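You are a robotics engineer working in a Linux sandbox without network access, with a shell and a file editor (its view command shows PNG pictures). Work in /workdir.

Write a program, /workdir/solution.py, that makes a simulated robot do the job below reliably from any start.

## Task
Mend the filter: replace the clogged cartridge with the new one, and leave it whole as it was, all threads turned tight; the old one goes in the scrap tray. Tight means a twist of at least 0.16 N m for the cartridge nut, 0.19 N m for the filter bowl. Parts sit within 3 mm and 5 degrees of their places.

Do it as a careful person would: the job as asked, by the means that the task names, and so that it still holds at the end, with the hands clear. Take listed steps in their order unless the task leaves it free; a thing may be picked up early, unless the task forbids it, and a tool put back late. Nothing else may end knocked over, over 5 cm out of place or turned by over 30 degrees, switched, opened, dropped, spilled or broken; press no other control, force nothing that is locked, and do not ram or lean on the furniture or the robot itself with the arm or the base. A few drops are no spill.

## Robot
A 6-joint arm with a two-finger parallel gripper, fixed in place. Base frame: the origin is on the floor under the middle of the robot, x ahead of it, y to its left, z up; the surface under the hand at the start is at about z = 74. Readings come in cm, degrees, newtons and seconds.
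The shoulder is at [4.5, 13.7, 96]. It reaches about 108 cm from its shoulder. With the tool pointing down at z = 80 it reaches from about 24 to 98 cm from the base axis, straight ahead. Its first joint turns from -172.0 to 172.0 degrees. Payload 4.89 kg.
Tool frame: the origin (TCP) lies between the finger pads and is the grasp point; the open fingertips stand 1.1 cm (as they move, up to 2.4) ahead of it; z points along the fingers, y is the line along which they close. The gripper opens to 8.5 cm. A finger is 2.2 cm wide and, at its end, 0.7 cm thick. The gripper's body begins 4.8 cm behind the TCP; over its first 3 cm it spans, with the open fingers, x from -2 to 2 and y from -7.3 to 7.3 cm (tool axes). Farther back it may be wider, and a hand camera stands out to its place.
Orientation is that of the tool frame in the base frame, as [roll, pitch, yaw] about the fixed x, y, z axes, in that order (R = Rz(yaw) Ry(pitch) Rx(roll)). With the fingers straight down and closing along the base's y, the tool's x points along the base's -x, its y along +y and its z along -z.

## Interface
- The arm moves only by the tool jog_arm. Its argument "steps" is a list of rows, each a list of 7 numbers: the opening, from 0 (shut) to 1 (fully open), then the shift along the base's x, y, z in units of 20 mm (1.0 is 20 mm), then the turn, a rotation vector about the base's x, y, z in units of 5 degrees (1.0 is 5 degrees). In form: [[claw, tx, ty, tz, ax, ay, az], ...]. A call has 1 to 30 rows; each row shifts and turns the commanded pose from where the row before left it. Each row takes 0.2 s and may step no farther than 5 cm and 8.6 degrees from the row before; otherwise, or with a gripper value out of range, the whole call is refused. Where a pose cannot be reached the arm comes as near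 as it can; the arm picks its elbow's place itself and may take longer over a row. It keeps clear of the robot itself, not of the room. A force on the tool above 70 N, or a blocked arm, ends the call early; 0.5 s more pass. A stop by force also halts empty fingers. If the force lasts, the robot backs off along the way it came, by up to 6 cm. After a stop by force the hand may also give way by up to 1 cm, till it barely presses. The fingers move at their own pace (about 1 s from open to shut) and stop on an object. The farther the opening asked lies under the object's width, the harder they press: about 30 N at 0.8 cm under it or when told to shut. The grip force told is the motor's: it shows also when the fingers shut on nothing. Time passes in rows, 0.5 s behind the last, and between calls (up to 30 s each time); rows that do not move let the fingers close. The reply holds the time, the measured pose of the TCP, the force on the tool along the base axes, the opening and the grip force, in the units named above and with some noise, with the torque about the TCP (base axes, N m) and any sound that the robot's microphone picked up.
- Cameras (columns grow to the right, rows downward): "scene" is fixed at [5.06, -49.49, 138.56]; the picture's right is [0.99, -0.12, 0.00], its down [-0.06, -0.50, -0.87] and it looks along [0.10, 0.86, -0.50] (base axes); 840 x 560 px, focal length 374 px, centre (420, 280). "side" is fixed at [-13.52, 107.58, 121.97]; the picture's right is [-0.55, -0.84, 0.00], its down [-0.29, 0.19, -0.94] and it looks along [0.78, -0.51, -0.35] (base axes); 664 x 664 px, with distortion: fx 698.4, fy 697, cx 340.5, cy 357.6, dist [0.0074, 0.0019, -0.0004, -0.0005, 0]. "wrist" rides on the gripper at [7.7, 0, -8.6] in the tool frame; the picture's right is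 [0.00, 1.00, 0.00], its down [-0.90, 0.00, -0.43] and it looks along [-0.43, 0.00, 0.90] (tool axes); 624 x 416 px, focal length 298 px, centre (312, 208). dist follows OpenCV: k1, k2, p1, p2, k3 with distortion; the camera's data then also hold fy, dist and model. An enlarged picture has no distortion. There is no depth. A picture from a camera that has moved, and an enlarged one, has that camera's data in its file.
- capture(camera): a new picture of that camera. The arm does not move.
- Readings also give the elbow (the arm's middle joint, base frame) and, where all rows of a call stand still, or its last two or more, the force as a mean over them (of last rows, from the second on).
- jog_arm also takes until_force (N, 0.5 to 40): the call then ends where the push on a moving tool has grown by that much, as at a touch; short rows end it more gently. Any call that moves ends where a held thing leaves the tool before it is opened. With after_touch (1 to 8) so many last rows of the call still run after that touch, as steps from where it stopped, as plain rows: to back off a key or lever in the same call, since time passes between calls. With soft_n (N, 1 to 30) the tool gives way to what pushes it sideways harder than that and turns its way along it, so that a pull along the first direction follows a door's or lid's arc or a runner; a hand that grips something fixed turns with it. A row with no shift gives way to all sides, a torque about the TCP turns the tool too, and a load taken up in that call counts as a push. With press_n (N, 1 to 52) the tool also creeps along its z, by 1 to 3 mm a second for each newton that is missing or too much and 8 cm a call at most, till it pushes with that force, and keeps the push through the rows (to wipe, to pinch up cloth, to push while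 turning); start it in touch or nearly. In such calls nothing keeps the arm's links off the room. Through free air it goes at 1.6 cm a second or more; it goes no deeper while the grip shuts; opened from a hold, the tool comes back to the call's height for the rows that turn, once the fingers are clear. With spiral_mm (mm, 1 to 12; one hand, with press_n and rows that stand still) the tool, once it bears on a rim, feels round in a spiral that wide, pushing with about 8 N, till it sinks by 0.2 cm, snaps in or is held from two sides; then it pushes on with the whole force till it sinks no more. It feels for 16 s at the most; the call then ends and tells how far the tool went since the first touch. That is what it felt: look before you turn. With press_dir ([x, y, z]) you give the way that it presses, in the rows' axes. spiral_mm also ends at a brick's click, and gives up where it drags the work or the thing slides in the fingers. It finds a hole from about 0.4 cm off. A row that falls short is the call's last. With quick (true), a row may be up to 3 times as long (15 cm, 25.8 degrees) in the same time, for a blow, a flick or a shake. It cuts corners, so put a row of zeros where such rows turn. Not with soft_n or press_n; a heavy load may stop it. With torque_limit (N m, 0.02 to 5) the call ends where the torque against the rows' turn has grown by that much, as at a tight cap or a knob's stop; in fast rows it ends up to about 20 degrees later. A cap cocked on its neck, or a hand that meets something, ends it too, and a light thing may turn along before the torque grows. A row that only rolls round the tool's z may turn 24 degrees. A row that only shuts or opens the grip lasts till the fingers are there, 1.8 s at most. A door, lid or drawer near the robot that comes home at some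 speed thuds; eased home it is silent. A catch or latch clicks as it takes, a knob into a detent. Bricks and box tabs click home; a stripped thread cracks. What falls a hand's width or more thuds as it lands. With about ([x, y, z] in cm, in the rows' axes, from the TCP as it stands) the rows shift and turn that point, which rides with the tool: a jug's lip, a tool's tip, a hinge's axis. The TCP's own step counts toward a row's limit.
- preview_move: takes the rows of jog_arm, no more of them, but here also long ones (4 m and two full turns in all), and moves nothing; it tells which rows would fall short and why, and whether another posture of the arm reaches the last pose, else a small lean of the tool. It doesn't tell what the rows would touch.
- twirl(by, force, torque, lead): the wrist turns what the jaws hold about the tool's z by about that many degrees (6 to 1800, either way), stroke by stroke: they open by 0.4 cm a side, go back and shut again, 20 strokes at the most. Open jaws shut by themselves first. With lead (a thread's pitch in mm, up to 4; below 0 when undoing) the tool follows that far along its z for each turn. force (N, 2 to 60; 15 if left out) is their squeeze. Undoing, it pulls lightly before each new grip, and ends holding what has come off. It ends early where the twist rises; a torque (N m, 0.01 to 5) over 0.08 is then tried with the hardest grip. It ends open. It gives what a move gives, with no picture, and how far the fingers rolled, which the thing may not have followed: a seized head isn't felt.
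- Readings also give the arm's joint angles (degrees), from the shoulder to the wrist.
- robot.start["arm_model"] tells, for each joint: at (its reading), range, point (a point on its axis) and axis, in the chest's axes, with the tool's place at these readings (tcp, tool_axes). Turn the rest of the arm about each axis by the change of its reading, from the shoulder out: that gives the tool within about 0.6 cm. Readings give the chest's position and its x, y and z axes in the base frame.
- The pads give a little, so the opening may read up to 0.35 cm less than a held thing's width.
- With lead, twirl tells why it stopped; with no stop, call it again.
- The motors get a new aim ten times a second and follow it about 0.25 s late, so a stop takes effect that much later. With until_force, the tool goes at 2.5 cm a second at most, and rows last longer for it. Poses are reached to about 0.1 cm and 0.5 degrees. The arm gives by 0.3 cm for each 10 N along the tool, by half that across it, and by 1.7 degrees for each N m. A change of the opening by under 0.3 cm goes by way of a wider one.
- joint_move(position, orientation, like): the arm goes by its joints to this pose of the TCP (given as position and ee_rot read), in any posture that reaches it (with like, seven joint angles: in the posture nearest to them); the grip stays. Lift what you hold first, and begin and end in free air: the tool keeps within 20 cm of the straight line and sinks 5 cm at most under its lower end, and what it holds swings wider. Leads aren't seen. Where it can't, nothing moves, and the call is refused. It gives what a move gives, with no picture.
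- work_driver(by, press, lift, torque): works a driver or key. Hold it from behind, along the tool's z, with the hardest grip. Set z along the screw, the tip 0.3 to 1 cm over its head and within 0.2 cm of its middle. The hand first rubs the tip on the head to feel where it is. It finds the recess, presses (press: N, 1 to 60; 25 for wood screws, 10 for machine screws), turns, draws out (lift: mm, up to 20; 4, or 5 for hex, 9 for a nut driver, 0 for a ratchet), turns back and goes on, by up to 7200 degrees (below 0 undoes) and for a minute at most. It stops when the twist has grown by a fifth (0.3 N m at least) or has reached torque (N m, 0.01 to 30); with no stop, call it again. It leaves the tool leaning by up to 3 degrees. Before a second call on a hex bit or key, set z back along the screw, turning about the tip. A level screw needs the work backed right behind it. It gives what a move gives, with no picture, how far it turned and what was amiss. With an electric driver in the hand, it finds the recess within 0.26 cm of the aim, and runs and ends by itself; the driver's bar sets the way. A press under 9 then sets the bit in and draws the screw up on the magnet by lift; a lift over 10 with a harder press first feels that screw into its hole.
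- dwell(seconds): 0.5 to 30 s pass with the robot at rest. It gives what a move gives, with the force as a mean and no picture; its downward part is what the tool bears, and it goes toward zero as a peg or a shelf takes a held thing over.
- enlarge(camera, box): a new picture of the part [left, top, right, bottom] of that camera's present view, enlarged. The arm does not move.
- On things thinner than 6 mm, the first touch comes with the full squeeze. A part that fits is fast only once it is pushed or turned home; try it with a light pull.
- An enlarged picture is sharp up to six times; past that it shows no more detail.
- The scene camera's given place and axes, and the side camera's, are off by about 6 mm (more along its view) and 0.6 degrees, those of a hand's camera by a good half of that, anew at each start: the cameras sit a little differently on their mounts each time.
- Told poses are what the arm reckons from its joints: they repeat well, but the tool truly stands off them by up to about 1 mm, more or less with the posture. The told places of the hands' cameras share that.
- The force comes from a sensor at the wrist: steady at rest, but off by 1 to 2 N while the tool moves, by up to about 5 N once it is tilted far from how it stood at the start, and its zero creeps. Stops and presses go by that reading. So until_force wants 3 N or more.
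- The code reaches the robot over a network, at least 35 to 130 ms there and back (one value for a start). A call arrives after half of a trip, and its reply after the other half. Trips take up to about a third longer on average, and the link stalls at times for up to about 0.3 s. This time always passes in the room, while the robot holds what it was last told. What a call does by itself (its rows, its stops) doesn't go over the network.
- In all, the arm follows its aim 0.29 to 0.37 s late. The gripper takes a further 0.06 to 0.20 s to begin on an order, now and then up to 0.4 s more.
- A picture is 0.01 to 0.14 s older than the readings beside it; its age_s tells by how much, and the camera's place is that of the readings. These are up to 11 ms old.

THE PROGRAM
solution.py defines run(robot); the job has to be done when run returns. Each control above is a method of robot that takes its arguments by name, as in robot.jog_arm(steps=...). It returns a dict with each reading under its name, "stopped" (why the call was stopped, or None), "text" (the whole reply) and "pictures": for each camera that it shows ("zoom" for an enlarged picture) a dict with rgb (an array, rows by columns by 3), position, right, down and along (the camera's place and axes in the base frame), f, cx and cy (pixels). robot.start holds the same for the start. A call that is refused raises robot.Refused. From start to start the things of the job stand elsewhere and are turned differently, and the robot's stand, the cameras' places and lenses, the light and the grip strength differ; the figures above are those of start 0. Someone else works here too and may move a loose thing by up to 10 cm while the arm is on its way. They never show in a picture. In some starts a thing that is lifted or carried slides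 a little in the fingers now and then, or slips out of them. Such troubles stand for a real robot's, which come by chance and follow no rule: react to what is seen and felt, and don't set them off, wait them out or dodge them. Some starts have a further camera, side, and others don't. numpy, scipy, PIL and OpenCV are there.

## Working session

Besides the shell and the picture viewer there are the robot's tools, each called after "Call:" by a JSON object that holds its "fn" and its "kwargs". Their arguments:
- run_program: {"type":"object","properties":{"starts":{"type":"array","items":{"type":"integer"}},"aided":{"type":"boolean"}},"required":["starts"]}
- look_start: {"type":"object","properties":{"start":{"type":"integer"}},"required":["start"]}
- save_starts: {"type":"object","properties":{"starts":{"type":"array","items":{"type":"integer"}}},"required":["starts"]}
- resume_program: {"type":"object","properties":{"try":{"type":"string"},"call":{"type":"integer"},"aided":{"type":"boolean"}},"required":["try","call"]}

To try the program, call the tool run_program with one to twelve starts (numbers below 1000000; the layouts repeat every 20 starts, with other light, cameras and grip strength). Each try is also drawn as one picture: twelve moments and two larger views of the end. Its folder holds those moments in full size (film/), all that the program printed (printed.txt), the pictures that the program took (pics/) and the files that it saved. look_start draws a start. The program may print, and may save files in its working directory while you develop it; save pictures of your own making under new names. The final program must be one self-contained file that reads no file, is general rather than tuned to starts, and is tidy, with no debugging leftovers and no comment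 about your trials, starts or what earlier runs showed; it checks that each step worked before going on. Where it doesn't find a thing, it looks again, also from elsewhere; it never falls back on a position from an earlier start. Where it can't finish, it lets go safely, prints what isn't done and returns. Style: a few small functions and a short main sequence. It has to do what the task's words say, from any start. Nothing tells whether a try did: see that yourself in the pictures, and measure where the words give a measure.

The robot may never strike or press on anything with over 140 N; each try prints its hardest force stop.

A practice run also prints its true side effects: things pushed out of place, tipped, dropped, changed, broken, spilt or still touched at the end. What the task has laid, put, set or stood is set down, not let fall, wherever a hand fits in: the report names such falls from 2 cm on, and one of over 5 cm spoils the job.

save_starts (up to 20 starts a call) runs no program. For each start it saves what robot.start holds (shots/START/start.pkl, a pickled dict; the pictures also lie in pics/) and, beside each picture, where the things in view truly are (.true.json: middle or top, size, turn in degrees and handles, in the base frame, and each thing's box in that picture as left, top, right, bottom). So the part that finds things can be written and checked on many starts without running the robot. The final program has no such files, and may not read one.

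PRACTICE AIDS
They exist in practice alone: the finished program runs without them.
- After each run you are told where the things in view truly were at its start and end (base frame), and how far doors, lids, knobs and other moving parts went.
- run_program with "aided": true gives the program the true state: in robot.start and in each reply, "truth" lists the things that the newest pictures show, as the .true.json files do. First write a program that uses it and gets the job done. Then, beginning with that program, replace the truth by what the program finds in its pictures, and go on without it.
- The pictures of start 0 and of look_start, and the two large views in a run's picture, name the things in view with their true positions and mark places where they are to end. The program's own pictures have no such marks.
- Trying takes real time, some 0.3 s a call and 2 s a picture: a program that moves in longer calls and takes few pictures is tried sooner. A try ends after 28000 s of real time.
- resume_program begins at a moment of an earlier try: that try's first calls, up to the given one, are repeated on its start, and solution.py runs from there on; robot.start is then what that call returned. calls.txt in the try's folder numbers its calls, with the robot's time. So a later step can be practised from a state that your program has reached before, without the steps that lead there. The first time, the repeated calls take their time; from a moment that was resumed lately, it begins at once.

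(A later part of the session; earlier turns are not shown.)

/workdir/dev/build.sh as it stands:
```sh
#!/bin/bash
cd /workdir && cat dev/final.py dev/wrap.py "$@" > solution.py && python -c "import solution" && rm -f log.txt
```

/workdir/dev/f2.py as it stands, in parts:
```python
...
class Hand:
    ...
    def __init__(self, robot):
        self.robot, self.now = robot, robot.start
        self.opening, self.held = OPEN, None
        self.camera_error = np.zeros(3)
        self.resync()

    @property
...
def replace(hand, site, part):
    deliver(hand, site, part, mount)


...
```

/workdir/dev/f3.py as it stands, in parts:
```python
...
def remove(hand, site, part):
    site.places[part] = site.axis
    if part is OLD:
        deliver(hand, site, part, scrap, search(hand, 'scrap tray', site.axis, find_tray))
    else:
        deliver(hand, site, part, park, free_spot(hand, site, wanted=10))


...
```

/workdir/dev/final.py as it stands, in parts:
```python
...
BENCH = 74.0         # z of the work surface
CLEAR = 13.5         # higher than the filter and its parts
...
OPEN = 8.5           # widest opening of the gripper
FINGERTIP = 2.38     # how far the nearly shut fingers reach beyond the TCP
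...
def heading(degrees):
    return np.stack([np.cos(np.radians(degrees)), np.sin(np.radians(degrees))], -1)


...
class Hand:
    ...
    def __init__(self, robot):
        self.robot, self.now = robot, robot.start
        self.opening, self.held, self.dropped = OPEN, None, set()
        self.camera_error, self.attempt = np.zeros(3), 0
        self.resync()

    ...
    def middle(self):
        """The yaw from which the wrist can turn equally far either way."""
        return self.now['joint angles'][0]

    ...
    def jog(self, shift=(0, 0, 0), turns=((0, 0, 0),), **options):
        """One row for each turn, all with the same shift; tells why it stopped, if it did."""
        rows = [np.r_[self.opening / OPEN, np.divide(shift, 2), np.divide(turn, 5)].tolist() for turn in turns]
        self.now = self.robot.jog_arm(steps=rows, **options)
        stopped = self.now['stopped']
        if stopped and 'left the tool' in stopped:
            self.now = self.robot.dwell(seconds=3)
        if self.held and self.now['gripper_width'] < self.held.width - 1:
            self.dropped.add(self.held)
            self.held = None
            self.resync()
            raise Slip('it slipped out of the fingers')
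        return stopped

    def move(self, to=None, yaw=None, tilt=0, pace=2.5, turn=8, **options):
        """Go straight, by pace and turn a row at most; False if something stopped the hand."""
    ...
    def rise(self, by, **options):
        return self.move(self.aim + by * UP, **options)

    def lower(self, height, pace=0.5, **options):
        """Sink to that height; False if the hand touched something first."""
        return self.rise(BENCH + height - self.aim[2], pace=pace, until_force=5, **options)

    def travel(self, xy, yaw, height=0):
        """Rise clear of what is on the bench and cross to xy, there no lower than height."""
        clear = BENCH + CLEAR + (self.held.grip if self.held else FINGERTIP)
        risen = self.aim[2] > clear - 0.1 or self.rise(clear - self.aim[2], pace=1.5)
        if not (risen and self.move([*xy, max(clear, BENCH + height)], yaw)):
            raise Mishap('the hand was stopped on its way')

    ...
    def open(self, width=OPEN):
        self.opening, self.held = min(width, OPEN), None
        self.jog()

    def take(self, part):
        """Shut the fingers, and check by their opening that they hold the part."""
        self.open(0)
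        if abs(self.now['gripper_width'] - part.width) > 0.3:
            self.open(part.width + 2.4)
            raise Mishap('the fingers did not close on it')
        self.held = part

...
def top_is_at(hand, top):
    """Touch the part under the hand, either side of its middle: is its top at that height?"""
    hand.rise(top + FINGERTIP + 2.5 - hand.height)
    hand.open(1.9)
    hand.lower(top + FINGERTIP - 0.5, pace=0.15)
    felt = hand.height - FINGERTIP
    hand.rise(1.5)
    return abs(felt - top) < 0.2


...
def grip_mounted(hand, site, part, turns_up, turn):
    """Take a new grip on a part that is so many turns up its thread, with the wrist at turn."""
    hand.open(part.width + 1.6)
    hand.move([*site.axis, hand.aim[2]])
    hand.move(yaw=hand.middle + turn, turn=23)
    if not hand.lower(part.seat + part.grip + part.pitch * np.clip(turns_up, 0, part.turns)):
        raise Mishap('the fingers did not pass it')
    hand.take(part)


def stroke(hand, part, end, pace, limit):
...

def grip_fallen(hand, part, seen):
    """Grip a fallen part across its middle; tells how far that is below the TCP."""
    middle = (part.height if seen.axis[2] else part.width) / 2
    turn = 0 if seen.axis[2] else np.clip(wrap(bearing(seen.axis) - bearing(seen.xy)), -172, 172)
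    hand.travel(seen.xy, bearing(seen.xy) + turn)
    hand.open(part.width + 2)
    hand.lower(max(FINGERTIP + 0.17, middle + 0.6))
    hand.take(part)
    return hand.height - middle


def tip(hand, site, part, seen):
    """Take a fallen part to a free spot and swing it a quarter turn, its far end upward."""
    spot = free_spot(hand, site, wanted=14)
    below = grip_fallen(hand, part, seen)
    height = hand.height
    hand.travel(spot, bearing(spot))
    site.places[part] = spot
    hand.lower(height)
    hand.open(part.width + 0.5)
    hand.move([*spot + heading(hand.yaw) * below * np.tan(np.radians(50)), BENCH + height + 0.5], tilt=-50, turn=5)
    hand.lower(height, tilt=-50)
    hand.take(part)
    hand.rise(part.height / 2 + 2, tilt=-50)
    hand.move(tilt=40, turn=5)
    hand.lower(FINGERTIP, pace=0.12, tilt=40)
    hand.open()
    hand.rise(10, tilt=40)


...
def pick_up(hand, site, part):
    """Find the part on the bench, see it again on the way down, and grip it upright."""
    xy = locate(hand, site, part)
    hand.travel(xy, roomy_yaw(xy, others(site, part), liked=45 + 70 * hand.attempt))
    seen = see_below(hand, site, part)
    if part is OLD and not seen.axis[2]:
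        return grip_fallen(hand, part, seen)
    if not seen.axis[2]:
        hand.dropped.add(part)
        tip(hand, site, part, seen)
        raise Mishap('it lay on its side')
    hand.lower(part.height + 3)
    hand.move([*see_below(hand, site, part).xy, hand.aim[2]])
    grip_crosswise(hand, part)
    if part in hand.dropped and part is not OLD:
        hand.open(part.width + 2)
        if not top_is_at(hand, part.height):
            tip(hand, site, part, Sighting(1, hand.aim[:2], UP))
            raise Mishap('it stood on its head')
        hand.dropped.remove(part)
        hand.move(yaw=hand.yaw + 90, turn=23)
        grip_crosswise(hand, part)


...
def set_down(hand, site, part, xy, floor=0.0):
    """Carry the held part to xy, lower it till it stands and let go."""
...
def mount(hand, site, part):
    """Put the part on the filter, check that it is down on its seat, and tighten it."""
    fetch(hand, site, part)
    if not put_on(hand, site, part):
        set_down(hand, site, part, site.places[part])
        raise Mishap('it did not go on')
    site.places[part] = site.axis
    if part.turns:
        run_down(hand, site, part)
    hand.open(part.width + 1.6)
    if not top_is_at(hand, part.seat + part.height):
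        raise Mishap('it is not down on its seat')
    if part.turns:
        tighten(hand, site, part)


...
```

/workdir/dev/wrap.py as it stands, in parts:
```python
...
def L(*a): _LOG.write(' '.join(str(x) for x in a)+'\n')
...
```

View /workdir/m.png

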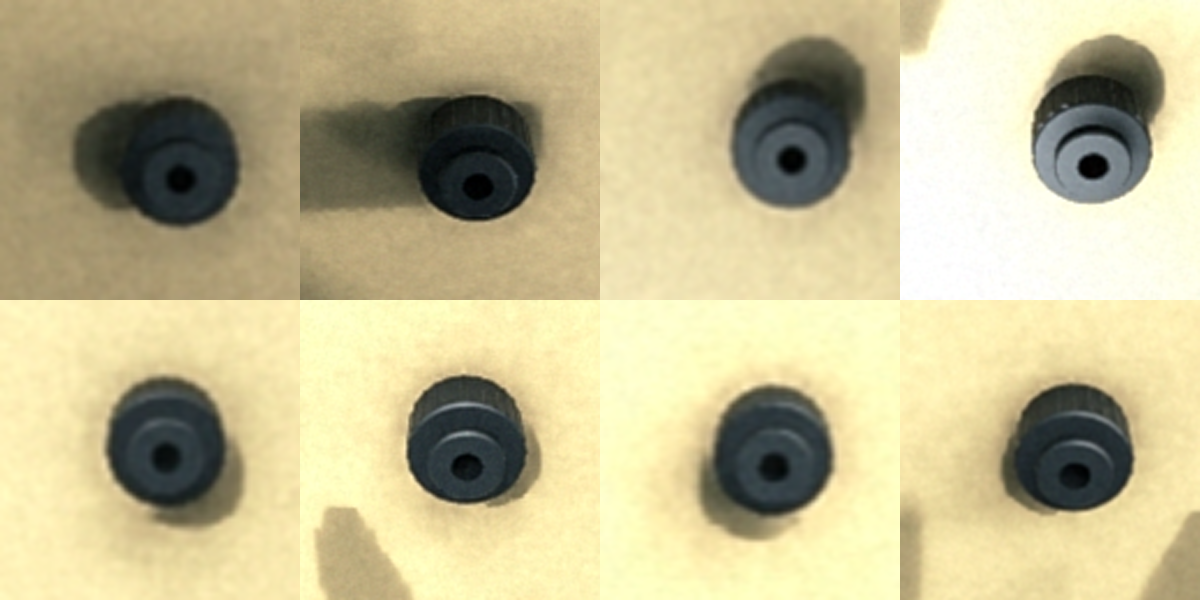

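```bash
cd /workdir/dev; python - <<'EOF'
s=open('final.py').read()
def rep(a,b,c=1):
    global s
    assert s.count(a)==c,(a,s.count(a))
    s=s.replace(a,b)
rep('''            self.dropped.add(self.held)
            self.held = None
''','''            self.upset.add(self.held)
            self.open()
''')
rep('''        self.opening, self.held, self.dropped = OPEN, None, set()
        self.camera_error, self.attempt = np.zeros(3), 0
''','''        self.opening, self.held = OPEN, None
        self.upset = set()  # parts that may no longer be upright
        self.camera_error, self.attempt = np.zeros(3), 0
''')
s=s.replace('hand.dropped','hand.upset')
rep('return self.rise(BENCH + height - self.aim[2], pace=pace','return self.rise(height - self.height, pace=pace')
rep('''        clear = BENCH + CLEAR + (self.held.grip if self.held else FINGERTIP)
        risen = self.aim[2] > clear - 0.1 or self.rise(clear - self.aim[2], pace=1.5)
        if not (risen and self.move([*xy, max(clear, BENCH + height)], yaw)):
''','''        clear = CLEAR + (self.held.grip if self.held else FINGERTIP)
        risen = self.height > clear - 0.3 or self.rise(clear - self.height, pace=1.5)
        self.aim = self.position
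        if not (risen and self.move([*xy, BENCH + max(clear, height)], yaw)):
''')
rep('''    hand.lower(top + FINGERTIP - 0.5, pace=0.15)
''','''    hand.lower(top + FINGERTIP - 0.8, pace=0.15)
''')
rep('''    """Grip a fallen part across its middle; tells how far that is below the TCP."""''','''    """Grip a fallen part across its middle."""''')
rep('''    hand.take(part)
    return hand.height - middle
''','''    hand.take(part)
''')
rep('''    below = grip_fallen(hand, part, seen)
    height = hand.height
''','''    grip_fallen(hand, part, seen)
    height = hand.height
    ahead = max(1, 2.6 - (part.width if seen.axis[2] else part.height) / 2)  # so that it lands before the fingers
''')
rep("spot + heading(hand.yaw) * below * np.tan(np.radians(50)), BENCH + height + 0.5], tilt","spot + ahead * heading(hand.yaw), BENCH + height + 0.5], tilt")
rep('''        set_down(hand, site, part, site.places[part])
''','''        hand.upset.add(part)
        set_down(hand, site, part, site.places[part])
''')
open('final.py','w').write(s)
EOF
./build.sh; grep -n "upset" final.py
```

```text
215:        self.upset = set()  # parts that may no longer be upright
249:            self.upset.add(self.held)
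539:        hand.upset.add(part)
545:    if part in hand.upset and part is not OLD:
550:        hand.upset.remove(part)
610:    if part in hand.upset and not hand.held and distance(locate(hand, site, part), tray) < 6.9:
626:        hand.upset.add(part)
```

Call:
{"fn": "run_program", "kwargs": {"starts": [219,205,224,225,226,227,228,229,230,231,232,233]}}

```text
start 219: the program ran to its end; ended at 716 s after 337 calls; force stops 0; side effects: none; picture: runs/026_start219/film.png
truly, at the start (base frame, cm): new cartridge middle [73.1, 40.4, 76.7], turned 40.0 degrees; cartridge nut middle [66.5, 52.3, 83.8], turned -45.0 degrees; filter bowl middle [66.5, 52.3, 81.8], turned -45.0 degrees; clogged cartridge middle [66.5, 52.3, 80.1], turned -45.0 degrees; scrap top [55.9, 72.8, 74.4], turned -42.0 degrees
truly, at the end (base frame, cm): new cartridge middle [66.5, 52.3, 80.1], turned -108.0 degrees; cartridge nut middle [66.5, 52.3, 83.8], turned 49.0 degrees; filter bowl middle [66.5, 52.3, 81.8], turned -166.0 degrees; clogged cartridge middle [56.0, 73.0, 77.1], turned -23.0 degrees; scrap top [55.9, 72.8, 74.4], turned -42.0 degrees; scrap tray middle [55.9, 72.8, 75.7], turned -42.0 degrees

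start 205: the program ran to its end; ended at 1092 s after 496 calls; force stops 0; side effects: none; picture: runs/026_start205/film.png
truly, at the start (base frame, cm): new cartridge middle [71.3, 35.8, 76.7], turned 94.0 degrees; cartridge nut middle [77.1, 41.7, 83.8], turned -45.0 degrees; filter bowl middle [77.1, 41.7, 81.8], turned -45.0 degrees; clogged cartridge middle [77.1, 41.7, 80.1], turned -45.0 degrees; scrap top [66.4, 62.3, 74.4], turned -42.0 degrees
truly, at the end (base frame, cm): new cartridge middle [77.1, 41.8, 80.1], turned -53.0 degrees; cartridge nut middle [77.1, 41.7, 83.8], turned 140.0 degrees; filter bowl middle [77.1, 41.7, 81.8], turned 179.0 degrees; clogged cartridge middle [66.6, 62.2, 77.1], turned -23.0 degrees; scrap top [66.4, 62.3, 74.4], turned -42.0 degrees; scrap tray middle [66.4, 62.3, 75.7], turned -42.0 degrees
cartridge nut: it slipped out of the fingers
cartridge nut: it lay on its side
cartridge nut: it stood on its head
cartridge nut: it lay on its side
cartridge nut: it did not go on

start 224: the program ran to its end; ended at 693 s after 333 calls; force stops 0; side effects: none; picture: runs/026_start224/film.png
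truly, at the start (base frame, cm): new cartridge middle [84.3, 40.1, 76.7], turned 127.0 degrees; cartridge nut middle [66.5, 45.3, 83.8], turned -45.0 degrees; filter bowl middle [66.5, 45.3, 81.8], turned -45.0 degrees; clogged cartridge middle [66.5, 45.3, 80.1], turned -45.0 degrees; scrap top [55.9, 65.8, 74.4], turned -42.0 degrees
truly, at the end (base frame, cm): new cartridge middle [66.5, 45.3, 80.1], turned -34.0 degrees; cartridge nut middle [66.5, 45.3, 83.8], turned 50.0 degrees; filter bowl middle [66.5, 45.3, 81.8], turned -166.0 degrees; clogged cartridge middle [56.1, 65.9, 77.1], turned -22.0 degrees; scrap top [55.9, 65.8, 74.4], turned -42.0 degrees; scrap tray middle [55.9, 65.8, 75.7], turned -42.0 degrees

start 225: the program ran to its end; ended at 751 s after 339 calls; force stops 0; side effects: none; picture: runs/026_start225/film.png
truly, at the start (base frame, cm): new cartridge middle [71.3, 35.8, 76.7], turned 94.0 degrees; cartridge nut middle [77.1, 41.7, 83.8], turned -45.0 degrees; filter bowl middle [77.1, 41.7, 81.8], turned -45.0 degrees; clogged cartridge middle [77.1, 41.7, 80.1], turned -45.0 degrees; scrap top [66.5, 62.2, 74.4], turned -42.0 degrees
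truly, at the end (base frame, cm): new cartridge middle [77.1, 41.7, 80.1], turned -157.0 degrees; cartridge nut middle [77.1, 41.7, 83.8], turned 50.0 degrees; filter bowl middle [77.1, 41.7, 81.8], turned -151.0 degrees; clogged cartridge middle [66.7, 62.4, 77.1], turned -23.0 degrees; scrap top [66.5, 62.2, 74.4], turned -42.0 degrees; scrap tray middle [66.5, 62.2, 75.7], turned -42.0 degrees
new cartridge: it is not where it was

start 226: the program ran to its end; ended at 816 s after 379 calls; force stops 0; side effects: none; picture: runs/026_start226/film.png
truly, at the start (base frame, cm): new cartridge middle [78.2, 31.6, 76.7], turned 150.0 degrees; cartridge nut middle [70.0, 48.8, 83.8], turned -45.0 degrees; filter bowl middle [70.0, 48.8, 81.8], turned -45.0 degrees; clogged cartridge middle [70.0, 48.8, 80.1], turned -45.0 degrees
truly, at the end (base frame, cm): new cartridge middle [70.0, 48.8, 80.1], turned -8.0 degrees; cartridge nut middle [70.0, 48.8, 83.8], turned 94.0 degrees; filter bowl middle [70.0, 48.8, 81.8], turned -163.0 degrees; clogged cartridge middle [59.6, 69.6, 77.1], turned -25.0 degrees; scrap top [59.4, 69.3, 74.4], turned -42.0 degrees; scrap tray middle [59.4, 69.3, 75.7], turned -42.0 degrees
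cartridge nut: it did not go on

start 227: the program ran to its end; ended at 686 s after 332 calls; force stops 0; side effects: none; picture: runs/026_start227/film.png
truly, at the start (base frame, cm): new cartridge middle [75.4, 30.4, 76.7], turned 71.0 degrees; cartridge nut middle [62.9, 41.7, 83.8], turned -45.0 degrees; filter bowl middle [62.9, 41.7, 81.8], turned -45.0 degrees; clogged cartridge middle [62.9, 41.7, 80.1], turned -45.0 degrees; scrap top [52.3, 62.2, 74.4], turned -42.0 degrees
truly, at the end (base frame, cm): new cartridge middle [63.0, 41.8, 80.1], turned -86.0 degrees; cartridge nut middle [62.9, 41.7, 83.8], turned 44.0 degrees; filter bowl middle [62.9, 41.7, 81.8], turned -161.0 degrees; clogged cartridge middle [52.5, 62.5, 77.1], turned -21.0 degrees; scrap top [52.3, 62.2, 74.4], turned -42.0 degrees; scrap tray middle [52.3, 62.2, 75.7], turned -42.0 degrees

start 228: the program ran to its end; ended at 709 s after 343 calls; force stops 0; side effects: none; picture: runs/026_start228/film.png
truly, at the start (base frame, cm): new cartridge middle [50.4, 42.6, 76.7], turned 165.0 degrees; cartridge nut middle [62.9, 34.7, 83.8], turned -45.0 degrees; filter bowl middle [62.9, 34.7, 81.8], turned -45.0 degrees; clogged cartridge middle [62.9, 34.7, 80.1], turned -45.0 degrees; scrap top [52.3, 55.2, 74.4], turned -42.0 degrees
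truly, at the end (base frame, cm): new cartridge middle [62.9, 34.6, 80.1], turned 96.0 degrees; cartridge nut middle [62.9, 34.7, 83.8], turned 29.0 degrees; filter bowl middle [62.9, 34.7, 81.8], turned -167.0 degrees; clogged cartridge middle [52.5, 55.4, 77.1], turned -18.0 degrees; scrap top [52.3, 55.2, 74.4], turned -42.0 degrees; scrap tray middle [52.3, 55.2, 75.7], turned -42.0 degrees
new cartridge: it is not where it was

start 229: the program ran to its end; ended at 690 s after 340 calls; force stops 0; side effects: none; picture: runs/026_start229/film.png
truly, at the start (base frame, cm): new cartridge middle [51.1, 36.7, 76.7], turned 43.0 degrees; cartridge nut middle [59.4, 45.3, 83.8], turned -45.0 degrees; filter bowl middle [59.4, 45.3, 81.8], turned -45.0 degrees; clogged cartridge middle [59.4, 45.3, 80.1], turned -45.0 degrees; scrap top [48.8, 65.8, 74.4], turned -42.0 degrees
truly, at the end (base frame, cm): new cartridge middle [59.4, 45.3, 80.1], turned 158.0 degrees; cartridge nut middle [59.4, 45.3, 83.8], turned 50.0 degrees; filter bowl middle [59.4, 45.3, 81.8], turned -167.0 degrees; clogged cartridge middle [49.0, 66.0, 77.1], turned -21.0 degrees; scrap top [48.8, 65.8, 74.4], turned -42.0 degrees; scrap tray middle [48.8, 65.8, 75.7], turned -42.0 degrees
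new cartridge: it is not where it was

start 230: the program ran to its end; ended at 724 s after 336 calls; force stops 0; side effects: none; picture: runs/026_start230/film.png
truly, at the start (base frame, cm): new cartridge middle [48.7, 31.0, 76.7], turned 91.0 degrees; cartridge nut middle [55.9, 41.7, 83.8], turned -45.0 degrees; filter bowl middle [55.9, 41.7, 81.8], turned -45.0 degrees; clogged cartridge middle [55.9, 41.7, 80.1], turned -45.0 degrees; scrap top [45.3, 62.2, 74.4], turned -42.0 degrees
truly, at the end (base frame, cm): new cartridge middle [55.8, 41.7, 80.1], turned -83.0 degrees; cartridge nut middle [55.9, 41.7, 83.8], turned 44.0 degrees; filter bowl middle [55.9, 41.7, 81.8], turned 128.0 degrees; clogged cartridge middle [45.6, 62.5, 77.1], turned -19.0 degrees; scrap top [45.3, 62.2, 74.4], turned -42.0 degrees; scrap tray middle [45.3, 62.2, 75.7], turned -42.0 degrees
filter bowl: it is not where it was

start 231: the program ran to its end; ended at 700 s after 338 calls; force stops 0; side effects: none; picture: runs/026_start231/film.png
truly, at the start (base frame, cm): new cartridge middle [54.7, 49.1, 76.7], turned -136.0 degrees; cartridge nut middle [66.5, 52.3, 83.8], turned -45.0 degrees; filter bowl middle [66.5, 52.3, 81.8], turned -45.0 degrees; clogged cartridge middle [66.5, 52.3, 80.1], turned -45.0 degrees; scrap top [55.9, 72.8, 74.4], turned -42.0 degrees
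truly, at the end (base frame, cm): new cartridge middle [66.5, 52.4, 80.1], turned 50.0 degrees; cartridge nut middle [66.5, 52.3, 83.8], turned 54.0 degrees; filter bowl middle [66.5, 52.3, 81.8], turned 116.0 degrees; clogged cartridge middle [56.1, 73.1, 77.1], turned -23.0 degrees; scrap top [55.9, 72.8, 74.4], turned -42.0 degrees; scrap tray middle [55.9, 72.8, 75.7], turned -42.0 degrees
filter bowl: it is not where it was

start 232: the program ran to its end; ended at 655 s after 331 calls; force stops 0; side effects: none; picture: runs/026_start232/film.png
truly, at the start (base frame, cm): new cartridge middle [55.5, 34.4, 76.7], turned -179.0 degrees; cartridge nut middle [70.0, 34.6, 83.8], turned -45.0 degrees; filter bowl middle [70.0, 34.6, 81.8], turned -45.0 degrees; clogged cartridge middle [70.0, 34.6, 80.1], turned -45.0 degrees; scrap top [59.4, 55.2, 74.4], turned -42.0 degrees
truly, at the end (base frame, cm): new cartridge middle [69.9, 34.7, 80.1], turned 4.0 degrees; cartridge nut middle [70.0, 34.6, 83.8], turned 49.0 degrees; filter bowl middle [70.0, 34.6, 81.8], turned -167.0 degrees; clogged cartridge middle [59.8, 55.4, 77.1], turned -20.0 degrees; scrap top [59.4, 55.2, 74.4], turned -42.0 degrees; scrap tray middle [59.4, 55.2, 75.7], turned -42.0 degrees

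start 233: the program ran to its end; ended at 768 s after 350 calls; force stops 0; side effects: none; picture: runs/026_start233/film.png
truly, at the start (base frame, cm): new cartridge middle [62.2, 56.2, 76.7], turned -36.0 degrees; cartridge nut middle [55.9, 48.8, 83.8], turned -45.0 degrees; filter bowl middle [55.9, 48.8, 81.8], turned -45.0 degrees; clogged cartridge middle [55.9, 48.8, 80.1], turned -45.0 degrees; scrap top [45.3, 69.3, 74.4], turned -42.0 degrees
truly, at the end (base frame, cm): new cartridge middle [55.9, 48.8, 80.1], turned -127.0 degrees; cartridge nut middle [55.9, 48.8, 83.8], turned 42.0 degrees; filter bowl middle [55.9, 48.8, 81.8], turned -166.0 degrees; clogged cartridge middle [45.5, 69.5, 77.1], turned -18.0 degrees; scrap top [45.3, 69.3, 74.4], turned -42.0 degrees; scrap tray middle [45.3, 69.3, 75.7], turned -42.0 degrees
```

```bash
cd /workdir; for s in 226 205; do echo == $s; grep -B13 -A0 "did not go on" runs/026_start$s/log.txt | cut -c1-220; grep "cnut.*put_on" runs/026_start$s/log.txt | tail -7| cut -c1-200; done; echo; grep "cnut.*put_on" runs/026_start227/log.txt | cut -c1-200
```

```text
== 226
220 cnut settle<put_on<mount t439.3 p[70.02, 48.76, 90.07] r[179.9, 0.1, -5.8] F[0.2, -0.2, 0.0] Tz-0.01 w2.18 g33
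221 cnut lower<put_on<mount t444.0 p[70.01, 48.84, 85.67] r[-180.0, 0.2, -5.7] F[0.9, 1.9, -0.9] Tz0.0 w2.18 g33 stopped in row 21: the force on the tool changed by as much as was asked; the commanded pose now lies on th
222 cnut stroke<put_on<mount t444.9 p[69.99, 48.8, 85.8] r[-180.0, 0.1, -5.7] F[0.1, 2.8, 1.2] Tz-0.01 w2.18 g33
223 cnut stroke<put_on<mount t450.9 p[69.97, 48.76, 85.81] r[180.0, -0.1, 47.5] F[-2.0, 0.6, 0.9] Tz0.02 w2.18 g33
224 cnut comes_free<put_on<mount t451.9 p[69.99, 48.76, 86.2] r[180.0, -0.1, 47.6] F[0.8, 0.5, 0.2] Tz-0.02 w2.18 g33
   = comes_free 1.0 cpu0.0
225 cnut travel<set_down<mount t453.2 p[70.01, 48.79, 90.1] r[180.0, -0.2, 47.7] F[0.6, -0.1, 0.6] Tz-0.02 w2.18 g34
226 cnut travel<set_down<mount t458.7 p[52.75, 53.15, 90.06] r[180.0, 0.2, -135.4] F[0.6, -0.3, -0.4] Tz0.01 w2.18 g33
227 cnut lower<set_down<mount t464.3 p[52.73, 53.15, 78.6] r[-180.0, 0.2, -135.3] F[0.4, 0.3, 0.4] Tz0.01 w2.18 g32
228 cnut lower<set_down<mount t469.5 p[52.75, 53.11, 76.29] r[-180.0, 0.2, -135.3] F[0.7, 0.7, 1.3] Tz0.01 w2.18 g32 stopped in row 23: the force on the tool changed by as much as was asked; the commanded pose now lies o
229 cnut open<set_down<mount t471.0 p[52.75, 53.11, 76.29] r[-180.0, 0.2, -135.3] F[0.36, 0.08, 0.49] Tz0.0 w4.88 g0
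230 cnut travel<set_down<mount t473.8 p[52.72, 53.08, 89.89] r[-180.0, 0.2, -135.3] F[0.4, 0.2, -0.1] Tz-0.01 w4.88 g0
231 cnut travel<set_down<mount t474.8 p[52.83, 53.09, 89.9] r[-180.0, 0.2, -135.3] F[1.1, 0.2, -0.1] Tz0.0 w4.88 g0
PRINT cartridge nut: it did not go on
259 cnut travel<put_on<mount t529.8 p[69.92, 48.78, 90.02] r[179.9, 0.2, -5.6] F[-0.3, 0.3, -0.7] Tz-0.02 w2.46 g42
260 cnut settle<put_on<mount t530.8 p[70.04, 48.79, 90.02] r[179.9, 0.2, -5.7] F[0.0, 0.8, -0.7] Tz0.01 w2.46 g43
261 cnut lower<put_on<mount t535.0 p[69.99, 48.8, 86.05] r[179.9, 0.1, -5.7] F[-0.1, 0.7, -0.1] Tz-0.02 w2.46 g43 stopped in row 18: the force on the tool changed by as much as was asked; the commande
262 cnut stroke<put_on<mount t536.0 p[69.99, 48.8, 86.05] r[179.9, 0.1, -5.7] F[0.2, 0.8, -0.1] Tz-0.02 w2.46 g43
263 cnut stroke<put_on<mount t541.9 p[69.99, 48.75, 85.96] r[179.9, 0.0, 47.6] F[0.5, 0.7, -0.5] Tz0.02 w2.46 g43
264 cnut comes_free<put_on<mount t542.9 p[69.99, 48.75, 85.97] r[179.9, 0.0, 47.6] F[1.1, 0.3, -12.0] Tz-0.03 w2.46 g43
265 cnut comes_free<put_on<mount t543.9 p[69.99, 48.75, 85.96] r[180.0, 0.0, 47.6] F[-1.0, -1.1, -3.8] Tz-0.02 w2.46 g43
== 205
334 cnut settle<put_on<mount t702.9 p[77.1, 41.77, 90.03] r[179.9, -0.2, -12.2] F[0.2, -1.6, -0.4] Tz0.0 w2.41 g43
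335 cnut lower<put_on<mount t708.0 p[77.1, 41.71, 85.27] r[-180.0, -0.2, -12.2] F[-0.4, -0.2, 0.7] Tz0.0 w2.41 g43 stopped in row 22: the force on the tool changed by as much as was asked; the commanded pose now lies on 
336 cnut stroke<put_on<mount t709.0 p[77.11, 41.72, 85.27] r[179.9, -0.2, -12.2] F[-0.4, -0.1, 0.5] Tz0.0 w2.41 g43
337 cnut stroke<put_on<mount t715.3 p[77.1, 41.73, 85.26] r[-180.0, 0.0, 40.4] F[-0.6, 0.1, 3.0] Tz0.02 w2.37 g42
338 cnut comes_free<put_on<mount t716.3 p[77.1, 41.77, 85.67] r[-180.0, 0.0, 40.7] F[-0.7, -0.8, -0.5] Tz0.0 w2.37 g43
   = comes_free 1.0 cpu0.0
339 cnut travel<set_down<mount t717.6 p[77.07, 41.74, 90.08] r[-180.0, 0.0, 40.8] F[-0.4, -0.4, -0.7] Tz-0.02 w2.37 g43
340 cnut travel<set_down<mount t722.4 p[87.12, 28.96, 90.11] r[179.9, -0.1, -162.2] F[0.1, -0.7, 0.5] Tz0.02 w2.37 g43
341 cnut lower<set_down<mount t728.0 p[87.12, 28.96, 78.59] r[179.9, -0.1, -162.3] F[-0.7, -1.5, -0.3] Tz0.01 w2.37 g43
342 cnut lower<set_down<mount t733.1 p[87.12, 28.99, 76.39] r[179.9, -0.1, -162.3] F[-0.3, -0.4, 0.3] Tz0.01 w2.37 g42 stopped in row 23: the force on the tool changed by as much as was asked; the commanded pose now lies
343 cnut open<set_down<mount t734.5 p[87.12, 28.99, 76.39] r[179.9, -0.1, -162.3] F[-0.7, -0.21, -0.16] Tz0.01 w4.88 g0
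344 cnut travel<set_down<mount t737.0 p[87.12, 29.01, 89.88] r[179.9, 0.0, -162.3] F[0.1, -0.1, -0.2] Tz0.0 w4.88 g0
345 cnut travel<set_down<mount t738.0 p[87.09, 28.93, 89.86] r[179.9, -0.1, -162.3] F[-0.1, -0.2, 0.4] Tz0.01 w4.88 g0
PRINT cartridge nut: it did not go on
373 cnut travel<put_on<mount t791.6 p[77.07, 41.81, 90.01] r[179.9, -0.3, -12.0] F[-0.8, 0.0, 0.3] Tz0.02 w2.48 g43
374 cnut settle<put_on<mount t792.5 p[77.06, 41.72, 90.01] r[-180.0, -0.3, -12.1] F[-1.1, -1.3, -0.3] Tz0.01 w2.48 g43
375 cnut lower<put_on<mount t796.8 p[77.07, 41.73, 85.99] r[-180.0, -0.3, -12.2] F[-0.3, -0.2, 1.1] Tz-0.01 w2.48 g42 stopped in row 18: the force on the tool changed by as much as was asked; the comm
376 cnut stroke<put_on<mount t797.8 p[77.07, 41.73, 85.99] r[-180.0, -0.3, -12.2] F[-0.3, -0.4, 0.4] Tz-0.01 w2.48 g43
377 cnut stroke<put_on<mount t807.4 p[77.08, 41.73, 85.89] r[-179.8, -0.2, 40.7] F[-1.0, -0.3, -2.6] Tz0.03 w2.48 g43
378 cnut comes_free<put_on<mount t808.3 p[77.08, 41.73, 85.89] r[-179.8, -0.1, 40.8] F[-0.9, -0.8, -12.2] Tz0.0 w2.48 g43
379 cnut comes_free<put_on<mount t809.3 p[77.08, 41.73, 85.89] r[-179.8, -0.2, 40.8] F[-2.5, -1.2, -4.6] Tz0.0 w2.48 g43

209 cnut travel<put_on<mount t388.6 p[46.1, 46.1, 90.0] r[-179.9, -0.3, 174.3] F[-0.5, 0.2, -0.4] Tz0.0 w2.44 g33
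210 cnut travel<put_on<mount t393.9 p[62.99, 41.74, 90.03] r[-179.7, -0.1, -6.9] F[-0.2, 0.4, -0.2] Tz0.0 w2.44 g33
211 cnut settle<put_on<mount t394.8 p[62.88, 41.8, 90.03] r[-179.7, -0.1, -7.0] F[-0.2, 0.0, -0.1] Tz0.0 w2.44 g33
212 cnut lower<put_on<mount t398.9 p[62.92, 41.8, 86.05] r[-179.8, -0.1, -7.0] F[-0.1, 0.7, 0.8] Tz0.02 w2.44 g32 stopped in row 18: the force on the tool changed by as much as was asked; the commande
213 cnut stroke<put_on<mount t399.8 p[62.92, 41.8, 86.05] r[-179.8, -0.1, -7.0] F[-0.1, 0.4, 0.0] Tz0.03 w2.44 g33
214 cnut stroke<put_on<mount t405.7 p[62.93, 41.8, 85.97] r[-179.8, 0.0, 44.6] F[-0.3, 0.0, -3.5] Tz0.01 w2.44 g33
215 cnut comes_free<put_on<mount t406.6 p[62.93, 41.8, 85.97] r[-179.7, 0.0, 44.7] F[0.8, 0.5, -15.3] Tz0.0 w2.44 g33
216 cnut comes_free<put_on<mount t407.5 p[62.93, 41.8, 85.97] r[-179.7, 0.0, 44.7] F[-1.7, -0.7, -4.4] Tz0.0 w2.44 g33
```

```bash
cd /workdir/dev; cat > drops.py <<'EOF'

import random as _random
_PLAN=None
_CHOICES=[[('filterbowl','set_down'),('newc','put_on')],[('filterbowl','put_on'),('cloggedc','scrap')],[('cnut','set_down'),('filterbowl','put_on')],[('cnut','put_on'),('filterbowl','set_down')]]
def HOOK(spy,name,k,part,names):
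    global _PLAN,_RND
    if _PLAN is None:
        _RND=_random.Random(str(spy.start['pictures']['scene']['position'])); _PLAN=list(_RND.choice(_CHOICES))
    if name=='capture' and part and spy.T:
        t=[t for n,t in spy.T.items() if n.replace('cartridge','c').replace(' ','')==part]
        if t: L('HOOK before',np.round(t[0]['centre'],1).tolist())
    if name!='jog_arm' or len(names)<2 or names[0]!='travel' or (part,names[1]) not in _PLAN: return
    rows=k['steps']
    if rows[0][0]>0 or np.hypot(*rows[0][1:3])*len(rows)<2: return
    _PLAN.remove((part,names[1]))
    rows=rows[:22]; i=_RND.randrange(0,len(rows)); rows=rows+[[0]*7 for _ in range(8)]
    for r in rows[i:i+3]: r[0]=min(1,(spy.last['gripper_width']+1.5)/8.5)
    k['steps']=rows; L('HOOK drop',part,names[1],i,len(rows)-8)
EOF
./build.sh dev/drops.py
```

```text
(no output)
```

Call:
{"fn": "run_program", "kwargs": {"starts": [240,241,242,243,244,245,246,247,248,249,250,251], "aided": true}}

```text
start 240: the program ran to its end; ended at 1094 s after 524 calls; force stops 0; side effects: none; picture: runs/027_start240/film.png
truly, at the start (base frame, cm): new cartridge middle [59.7, 44.3, 76.7], turned 164.0 degrees; cartridge nut middle [62.9, 55.9, 83.8], turned -45.0 degrees; filter bowl middle [62.9, 55.9, 81.8], turned -45.0 degrees; clogged cartridge middle [62.9, 55.9, 80.1], turned -45.0 degrees; scrap top [52.3, 76.4, 74.4], turned -42.0 degrees
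truly, at the end (base frame, cm): new cartridge middle [62.9, 55.9, 80.1], turned -109.0 degrees; cartridge nut middle [62.9, 55.9, 83.8], turned 38.0 degrees; filter bowl middle [55.1, 40.7, 78.4], turned -160.0 degrees; clogged cartridge middle [52.7, 76.6, 77.1], turned 131.0 degrees; scrap top [52.3, 76.4, 74.4], turned -42.0 degrees
clogged cartridge: it slipped out of the fingers
filter bowl: it slipped out of the fingers
filter bowl, on the filter: the fingers did not close on it
filter bowl: the fingers did not close on it
filter bowl: the fingers did not close on it
filter bowl: it is not where it was
filter bowl: it is not where it was
filter bowl: the fingers did not close on it
filter bowl: the fingers did not close on it
filter bowl: the fingers did not close on it
filter bowl: it is not where it was
filter bowl: it is not where it was
Stopped: the filter bowl does not go to its place. Not done: mount the filter bowl

start 241: the program ran to its end; ended at 1073 s after 471 calls; force stops 0; side effects: vf old was dropped, not set down; picture: runs/027_start241/film.png
truly, at the start (base frame, cm): new cartridge middle [79.4, 37.8, 76.7], turned 1.0 degrees; cartridge nut middle [62.9, 41.7, 83.8], turned -45.0 degrees; filter bowl middle [62.9, 41.7, 81.8], turned -45.0 degrees; clogged cartridge middle [62.9, 41.7, 80.1], turned -45.0 degrees; scrap top [52.3, 62.2, 74.4], turned -42.0 degrees; scrap tray middle [52.3, 62.2, 75.7], turned -42.0 degrees
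truly, at the end (base frame, cm): new cartridge middle [79.4, 37.8, 76.7], turned 1.0 degrees; cartridge nut middle [46.2, 44.9, 74.9], turned -107.0 degrees; filter bowl middle [52.5, 33.0, 78.4], turned 2.0 degrees; clogged cartridge middle [68.2, 71.3, 75.7], turned 87.0 degrees; scrap top [52.3, 62.3, 74.4], turned -42.0 degrees; scrap tray middle [52.3, 62.3, 75.7], turned -42.0 degrees; leaflet middle [80.7, 76.5, 87.3], turned -44.0 degrees
clogged cartridge: it slipped out of the fingers
clogged cartridge: it is not where it was
clogged cartridge: it is not where it was
clogged cartridge: it is not where it was
clogged cartridge: it is not where it was
clogged cartridge: it is not where it was
clogged cartridge: it is not where it was
clogged cartridge: it is not where it was
clogged cartridge: it is not where it was
clogged cartridge: it is not where it was
Stopped: the clogged cartridge does not go to its place. Not done: scrap the clogged cartridge, mount the new cartridge, mount the cartridge nut, mount the filter bowl

start 242: the program ran to its end; ended at 757 s after 359 calls; force stops 0; side effects: vf old was dropped, not set down; picture: runs/027_start242/film.png
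truly, at the start (base frame, cm): new cartridge middle [89.3, 33.8, 76.7], turned 28.0 degrees; cartridge nut middle [70.0, 41.7, 83.8], turned -45.0 degrees; filter bowl middle [70.0, 41.7, 81.8], turned -45.0 degrees; clogged cartridge middle [70.0, 41.7, 80.1], turned -45.0 degrees; scrap top [59.4, 62.2, 74.4], turned -42.0 degrees
truly, at the end (base frame, cm): new cartridge middle [70.1, 41.7, 80.1], turned -133.0 degrees; cartridge nut middle [70.0, 41.7, 83.8], turned 14.0 degrees; filter bowl middle [70.0, 41.7, 81.8], turned 103.0 degrees; clogged cartridge middle [59.8, 63.4, 76.1], turned 65.0 degrees; scrap top [59.3, 62.2, 74.4], turned -42.0 degrees; scrap tray middle [59.3, 62.2, 75.7], turned -42.0 degrees
clogged cartridge: it slipped out of the fingers
cartridge nut: it is not where it was
filter bowl: it slipped out of the fingers

start 243: the program ran to its end; ended at 885 s after 428 calls; force stops 0; side effects: none; picture: runs/027_start243/film.png
truly, at the start (base frame, cm): new cartridge middle [69.4, 24.3, 76.7], turned -125.0 degrees; cartridge nut middle [66.5, 45.3, 83.8], turned -45.0 degrees; filter bowl middle [66.5, 45.3, 81.8], turned -45.0 degrees; clogged cartridge middle [66.5, 45.3, 80.1], turned -45.0 degrees; scrap top [55.9, 65.8, 74.4], turned -42.0 degrees
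truly, at the end (base frame, cm): new cartridge middle [66.5, 45.3, 80.1], turned 4.0 degrees; cartridge nut middle [66.5, 45.3, 83.8], turned 28.0 degrees; filter bowl middle [66.5, 45.3, 81.8], turned -83.0 degrees; clogged cartridge middle [56.0, 65.9, 77.1], turned -22.0 degrees; scrap top [55.9, 65.8, 74.4], turned -42.0 degrees; scrap tray middle [55.9, 65.8, 75.7], turned -42.0 degrees
filter bowl: it slipped out of the fingers
new cartridge: it slipped out of the fingers
new cartridge: it lay on its side

start 244: the program ran to its end; ended at 604 s after 234 calls; force stops 0; side effects: none; picture: runs/027_start244/film.png
truly, at the start (base frame, cm): new cartridge middle [84.3, 40.1, 76.7], turned 127.0 degrees; cartridge nut middle [66.5, 45.3, 83.8], turned -45.0 degrees; filter bowl middle [66.5, 45.3, 81.8], turned -45.0 degrees; clogged cartridge middle [66.5, 45.3, 80.1], turned -45.0 degrees; scrap top [55.8, 65.8, 74.4], turned -42.0 degrees; scrap tray middle [55.8, 65.8, 75.7], turned -42.0 degrees
truly, at the end (base frame, cm): new cartridge middle [84.3, 40.1, 76.7], turned 127.0 degrees; cartridge nut middle [66.5, 45.3, 83.8], turned -45.0 degrees; filter bowl middle [63.6, 44.3, 85.6], turned 140.0 degrees; clogged cartridge middle [66.5, 45.3, 80.1], turned -45.0 degrees; scrap top [55.8, 65.8, 74.4], turned -42.0 degrees; scrap tray middle [55.8, 65.8, 75.7], turned -42.0 degrees; leaflet middle [79.0, 77.6, 87.3], turned -39.0 degrees
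filter bowl: it slipped out of the fingers
filter bowl: it is not where it was
filter bowl: it is not where it was
filter bowl: it is not where it was
filter bowl: it is not where it was
filter bowl: it is not where it was
filter bowl: it is not where it was
filter bowl: it is not where it was
filter bowl: it is not where it was
filter bowl: it is not where it was
Stopped: the filter bowl does not go to its place. Not done: park the filter bowl, park the cartridge nut, scrap the clogged cartridge, mount the new cartridge, mount the cartridge nut, mount the filter bowl

start 245: the program ran to its end; ended at 961 s after 423 calls; force stops 0; side effects: none; picture: runs/027_start245/film.png
truly, at the start (base frame, cm): new cartridge middle [71.3, 35.8, 76.7], turned 94.0 degrees; cartridge nut middle [77.1, 41.7, 83.8], turned -45.0 degrees; filter bowl middle [77.1, 41.7, 81.8], turned -45.0 degrees; clogged cartridge middle [77.1, 41.7, 80.1], turned -45.0 degrees; scrap top [66.5, 62.2, 74.4], turned -42.0 degrees
truly, at the end (base frame, cm): new cartridge middle [77.1, 41.7, 80.1], turned -123.0 degrees; cartridge nut middle [77.1, 41.7, 83.8], turned 45.0 degrees; filter bowl middle [77.1, 41.7, 81.8], turned -137.0 degrees; clogged cartridge middle [66.8, 62.3, 77.1], turned 90.0 degrees; scrap top [66.5, 62.2, 74.4], turned -42.0 degrees; scrap tray middle [66.5, 62.2, 75.7], turned -42.0 degrees
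clogged cartridge: it slipped out of the fingers
filter bowl: it slipped out of the fingers
filter bowl, on the filter: the fingers did not close on it
filter bowl: it lay on its side

start 246: the program ran to its end; ended at 1209 s after 552 calls; force stops 0; side effects: none; picture: runs/027_start246/film.png
truly, at the start (base frame, cm): new cartridge middle [78.2, 31.6, 76.7], turned 150.0 degrees; cartridge nut middle [70.0, 48.8, 83.8], turned -45.0 degrees; filter bowl middle [70.0, 48.8, 81.8], turned -45.0 degrees; clogged cartridge middle [70.0, 48.8, 80.1], turned -45.0 degrees; scrap top [59.4, 69.3, 74.4], turned -42.0 degrees
truly, at the end (base frame, cm): new cartridge middle [70.1, 48.8, 80.1], turned -53.0 degrees; cartridge nut middle [70.0, 48.8, 83.8], turned 45.0 degrees; filter bowl middle [70.0, 48.8, 81.8], turned -57.0 degrees; clogged cartridge middle [59.6, 69.6, 77.1], turned -23.0 degrees; scrap top [59.4, 69.3, 74.4], turned -42.0 degrees; scrap tray middle [59.4, 69.3, 75.7], turned -42.0 degrees
filter bowl: it slipped out of the fingers
filter bowl: it slipped out of the fingers
filter bowl: it lay on its side
filter bowl: it slipped out of the fingers
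filter bowl: it lay on its side
filter bowl: it lay on its side
new cartridge: it is not where it was
new cartridge: it slipped out of the fingers
new cartridge, on the filter: the fingers did not close on it

start 247: the program ran to its end; ended at 759 s after 366 calls; force stops 0; side effects: vf old was dropped, not set down; picture: runs/027_start247/film.png
truly, at the start (base frame, cm): new cartridge middle [75.4, 30.4, 76.7], turned 71.0 degrees; cartridge nut middle [62.9, 41.7, 83.8], turned -45.0 degrees; filter bowl middle [62.9, 41.7, 81.8], turned -45.0 degrees; clogged cartridge middle [62.9, 41.7, 80.1], turned -45.0 degrees; scrap top [52.3, 62.2, 74.4], turned -42.0 degrees
truly, at the end (base frame, cm): new cartridge middle [63.0, 41.8, 80.1], turned -86.0 degrees; cartridge nut middle [62.9, 41.7, 83.8], turned 45.0 degrees; filter bowl middle [62.9, 41.7, 81.8], turned -82.0 degrees; clogged cartridge middle [53.2, 60.6, 77.1], turned -37.0 degrees; scrap top [52.3, 62.2, 74.4], turned -42.0 degrees; scrap tray middle [52.3, 62.2, 75.7], turned -42.0 degrees
clogged cartridge: it slipped out of the fingers
filter bowl: it slipped out of the fingers
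filter bowl, on the filter: the fingers did not close on it

start 248: the program ran to its end; ended at 732 s after 262 calls; force stops 0; side effects: none; picture: runs/027_start248/film.png
truly, at the start (base frame, cm): new cartridge middle [50.4, 42.6, 76.7], turned 165.0 degrees; cartridge nut middle [62.9, 34.7, 83.8], turned -45.0 degrees; filter bowl middle [62.9, 34.7, 81.8], turned -45.0 degrees; clogged cartridge middle [62.9, 34.7, 80.1], turned -45.0 degrees; scrap top [52.3, 55.2, 74.4], turned -42.0 degrees
truly, at the end (base frame, cm): new cartridge middle [50.4, 42.6, 76.7], turned 165.0 degrees; cartridge nut middle [62.9, 34.7, 83.8], turned -45.0 degrees; filter bowl middle [62.7, 35.1, 82.5], turned 160.0 degrees; clogged cartridge middle [62.9, 34.7, 80.1], turned -45.0 degrees; scrap top [52.3, 55.2, 74.4], turned -42.0 degrees; scrap tray middle [52.3, 55.2, 75.7], turned -42.0 degrees; leaflet middle [85.0, 61.3, 87.3], turned -37.0 degrees
filter bowl: it slipped out of the fingers
filter bowl: it is not where it was
filter bowl: the fingers did not close on it
filter bowl: the fingers did not close on it
filter bowl: it is not where it was
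filter bowl: it is not where it was
filter bowl: the fingers did not close on it
filter bowl: it is not where it was
filter bowl: the fingers did not pass it
filter bowl: it is not where it was
Stopped: the filter bowl does not go to its place. Not done: park the filter bowl, park the cartridge nut, scrap the clogged cartridge, mount the new cartridge, mount the cartridge nut, mount the filter bowl

start 249: the program ran to its end; ended at 1108 s after 514 calls; force stops 0; side effects: none; picture: runs/027_start249/film.png
truly, at the start (base frame, cm): new cartridge middle [51.1, 36.7, 76.7], turned 43.0 degrees; cartridge nut middle [59.4, 45.3, 83.8], turned -45.0 degrees; filter bowl middle [59.4, 45.3, 81.8], turned -45.0 degrees; clogged cartridge middle [59.4, 45.3, 80.1], turned -45.0 degrees; scrap top [48.8, 65.8, 74.4], turned -42.0 degrees
truly, at the end (base frame, cm): new cartridge middle [59.4, 45.3, 80.1], turned 155.0 degrees; cartridge nut middle [59.4, 45.3, 83.8], turned 12.0 degrees; filter bowl middle [59.4, 45.3, 81.8], turned 80.0 degrees; clogged cartridge middle [49.1, 66.0, 77.1], turned -21.0 degrees; scrap top [48.8, 65.8, 74.4], turned -42.0 degrees; scrap tray middle [48.8, 65.8, 75.7], turned -42.0 degrees
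cartridge nut: it slipped out of the fingers
cartridge nut: it stood on its head
cartridge nut: it stood on its head
filter bowl: it slipped out of the fingers
filter bowl, on the filter: the fingers did not close on it
filter bowl: it lay on its side

start 250: the program ran to its end; ended at 838 s after 390 calls; force stops 0; side effects: vf old was dropped, not set down; picture: runs/027_start250/film.png
truly, at the start (base frame, cm): new cartridge middle [48.7, 31.0, 76.7], turned 91.0 degrees; cartridge nut middle [55.9, 41.7, 83.8], turned -45.0 degrees; filter bowl middle [55.9, 41.7, 81.8], turned -45.0 degrees; clogged cartridge middle [55.9, 41.7, 80.1], turned -45.0 degrees; scrap top [45.3, 62.2, 74.4], turned -42.0 degrees; scrap tray middle [45.3, 62.2, 75.7], turned -42.0 degrees
truly, at the end (base frame, cm): new cartridge middle [55.8, 41.7, 80.1], turned -83.0 degrees; cartridge nut middle [55.9, 41.7, 83.8], turned 47.0 degrees; filter bowl middle [55.9, 41.7, 81.8], turned -125.0 degrees; clogged cartridge middle [45.9, 61.3, 76.1], turned 27.0 degrees; scrap top [45.3, 62.2, 74.4], turned -42.0 degrees; scrap tray middle [45.3, 62.2, 75.7], turned -42.0 degrees
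clogged cartridge: it slipped out of the fingers
filter bowl: it slipped out of the fingers
filter bowl, on the filter: the fingers did not close on it
filter bowl: it lay on its side

start 251: the program ran to its end; ended at 894 s after 419 calls; force stops 0; side effects: none; picture: runs/027_start251/film.png
truly, at the start (base frame, cm): new cartridge middle [54.7, 49.1, 76.7], turned -136.0 degrees; cartridge nut middle [66.5, 52.3, 83.8], turned -45.0 degrees; filter bowl middle [66.5, 52.3, 81.8], turned -45.0 degrees; clogged cartridge middle [66.5, 52.3, 80.1], turned -45.0 degrees; scrap top [55.9, 72.8, 74.4], turned -42.0 degrees
truly, at the end (base frame, cm): new cartridge middle [66.5, 52.4, 80.1], turned 80.0 degrees; cartridge nut middle [66.5, 52.3, 83.8], turned 49.0 degrees; filter bowl middle [66.5, 52.3, 81.8], turned 132.0 degrees; clogged cartridge middle [57.1, 67.1, 77.5], turned 4.0 degrees; scrap top [55.9, 72.8, 74.4], turned -42.0 degrees; scrap tray middle [55.9, 72.8, 75.7], turned -42.0 degrees
clogged cartridge: it slipped out of the fingers
new cartridge: it is not where it was
filter bowl: it slipped out of the fingers
filter bowl, on the filter: the fingers did not close on it
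filter bowl: it is not down on its seat
```

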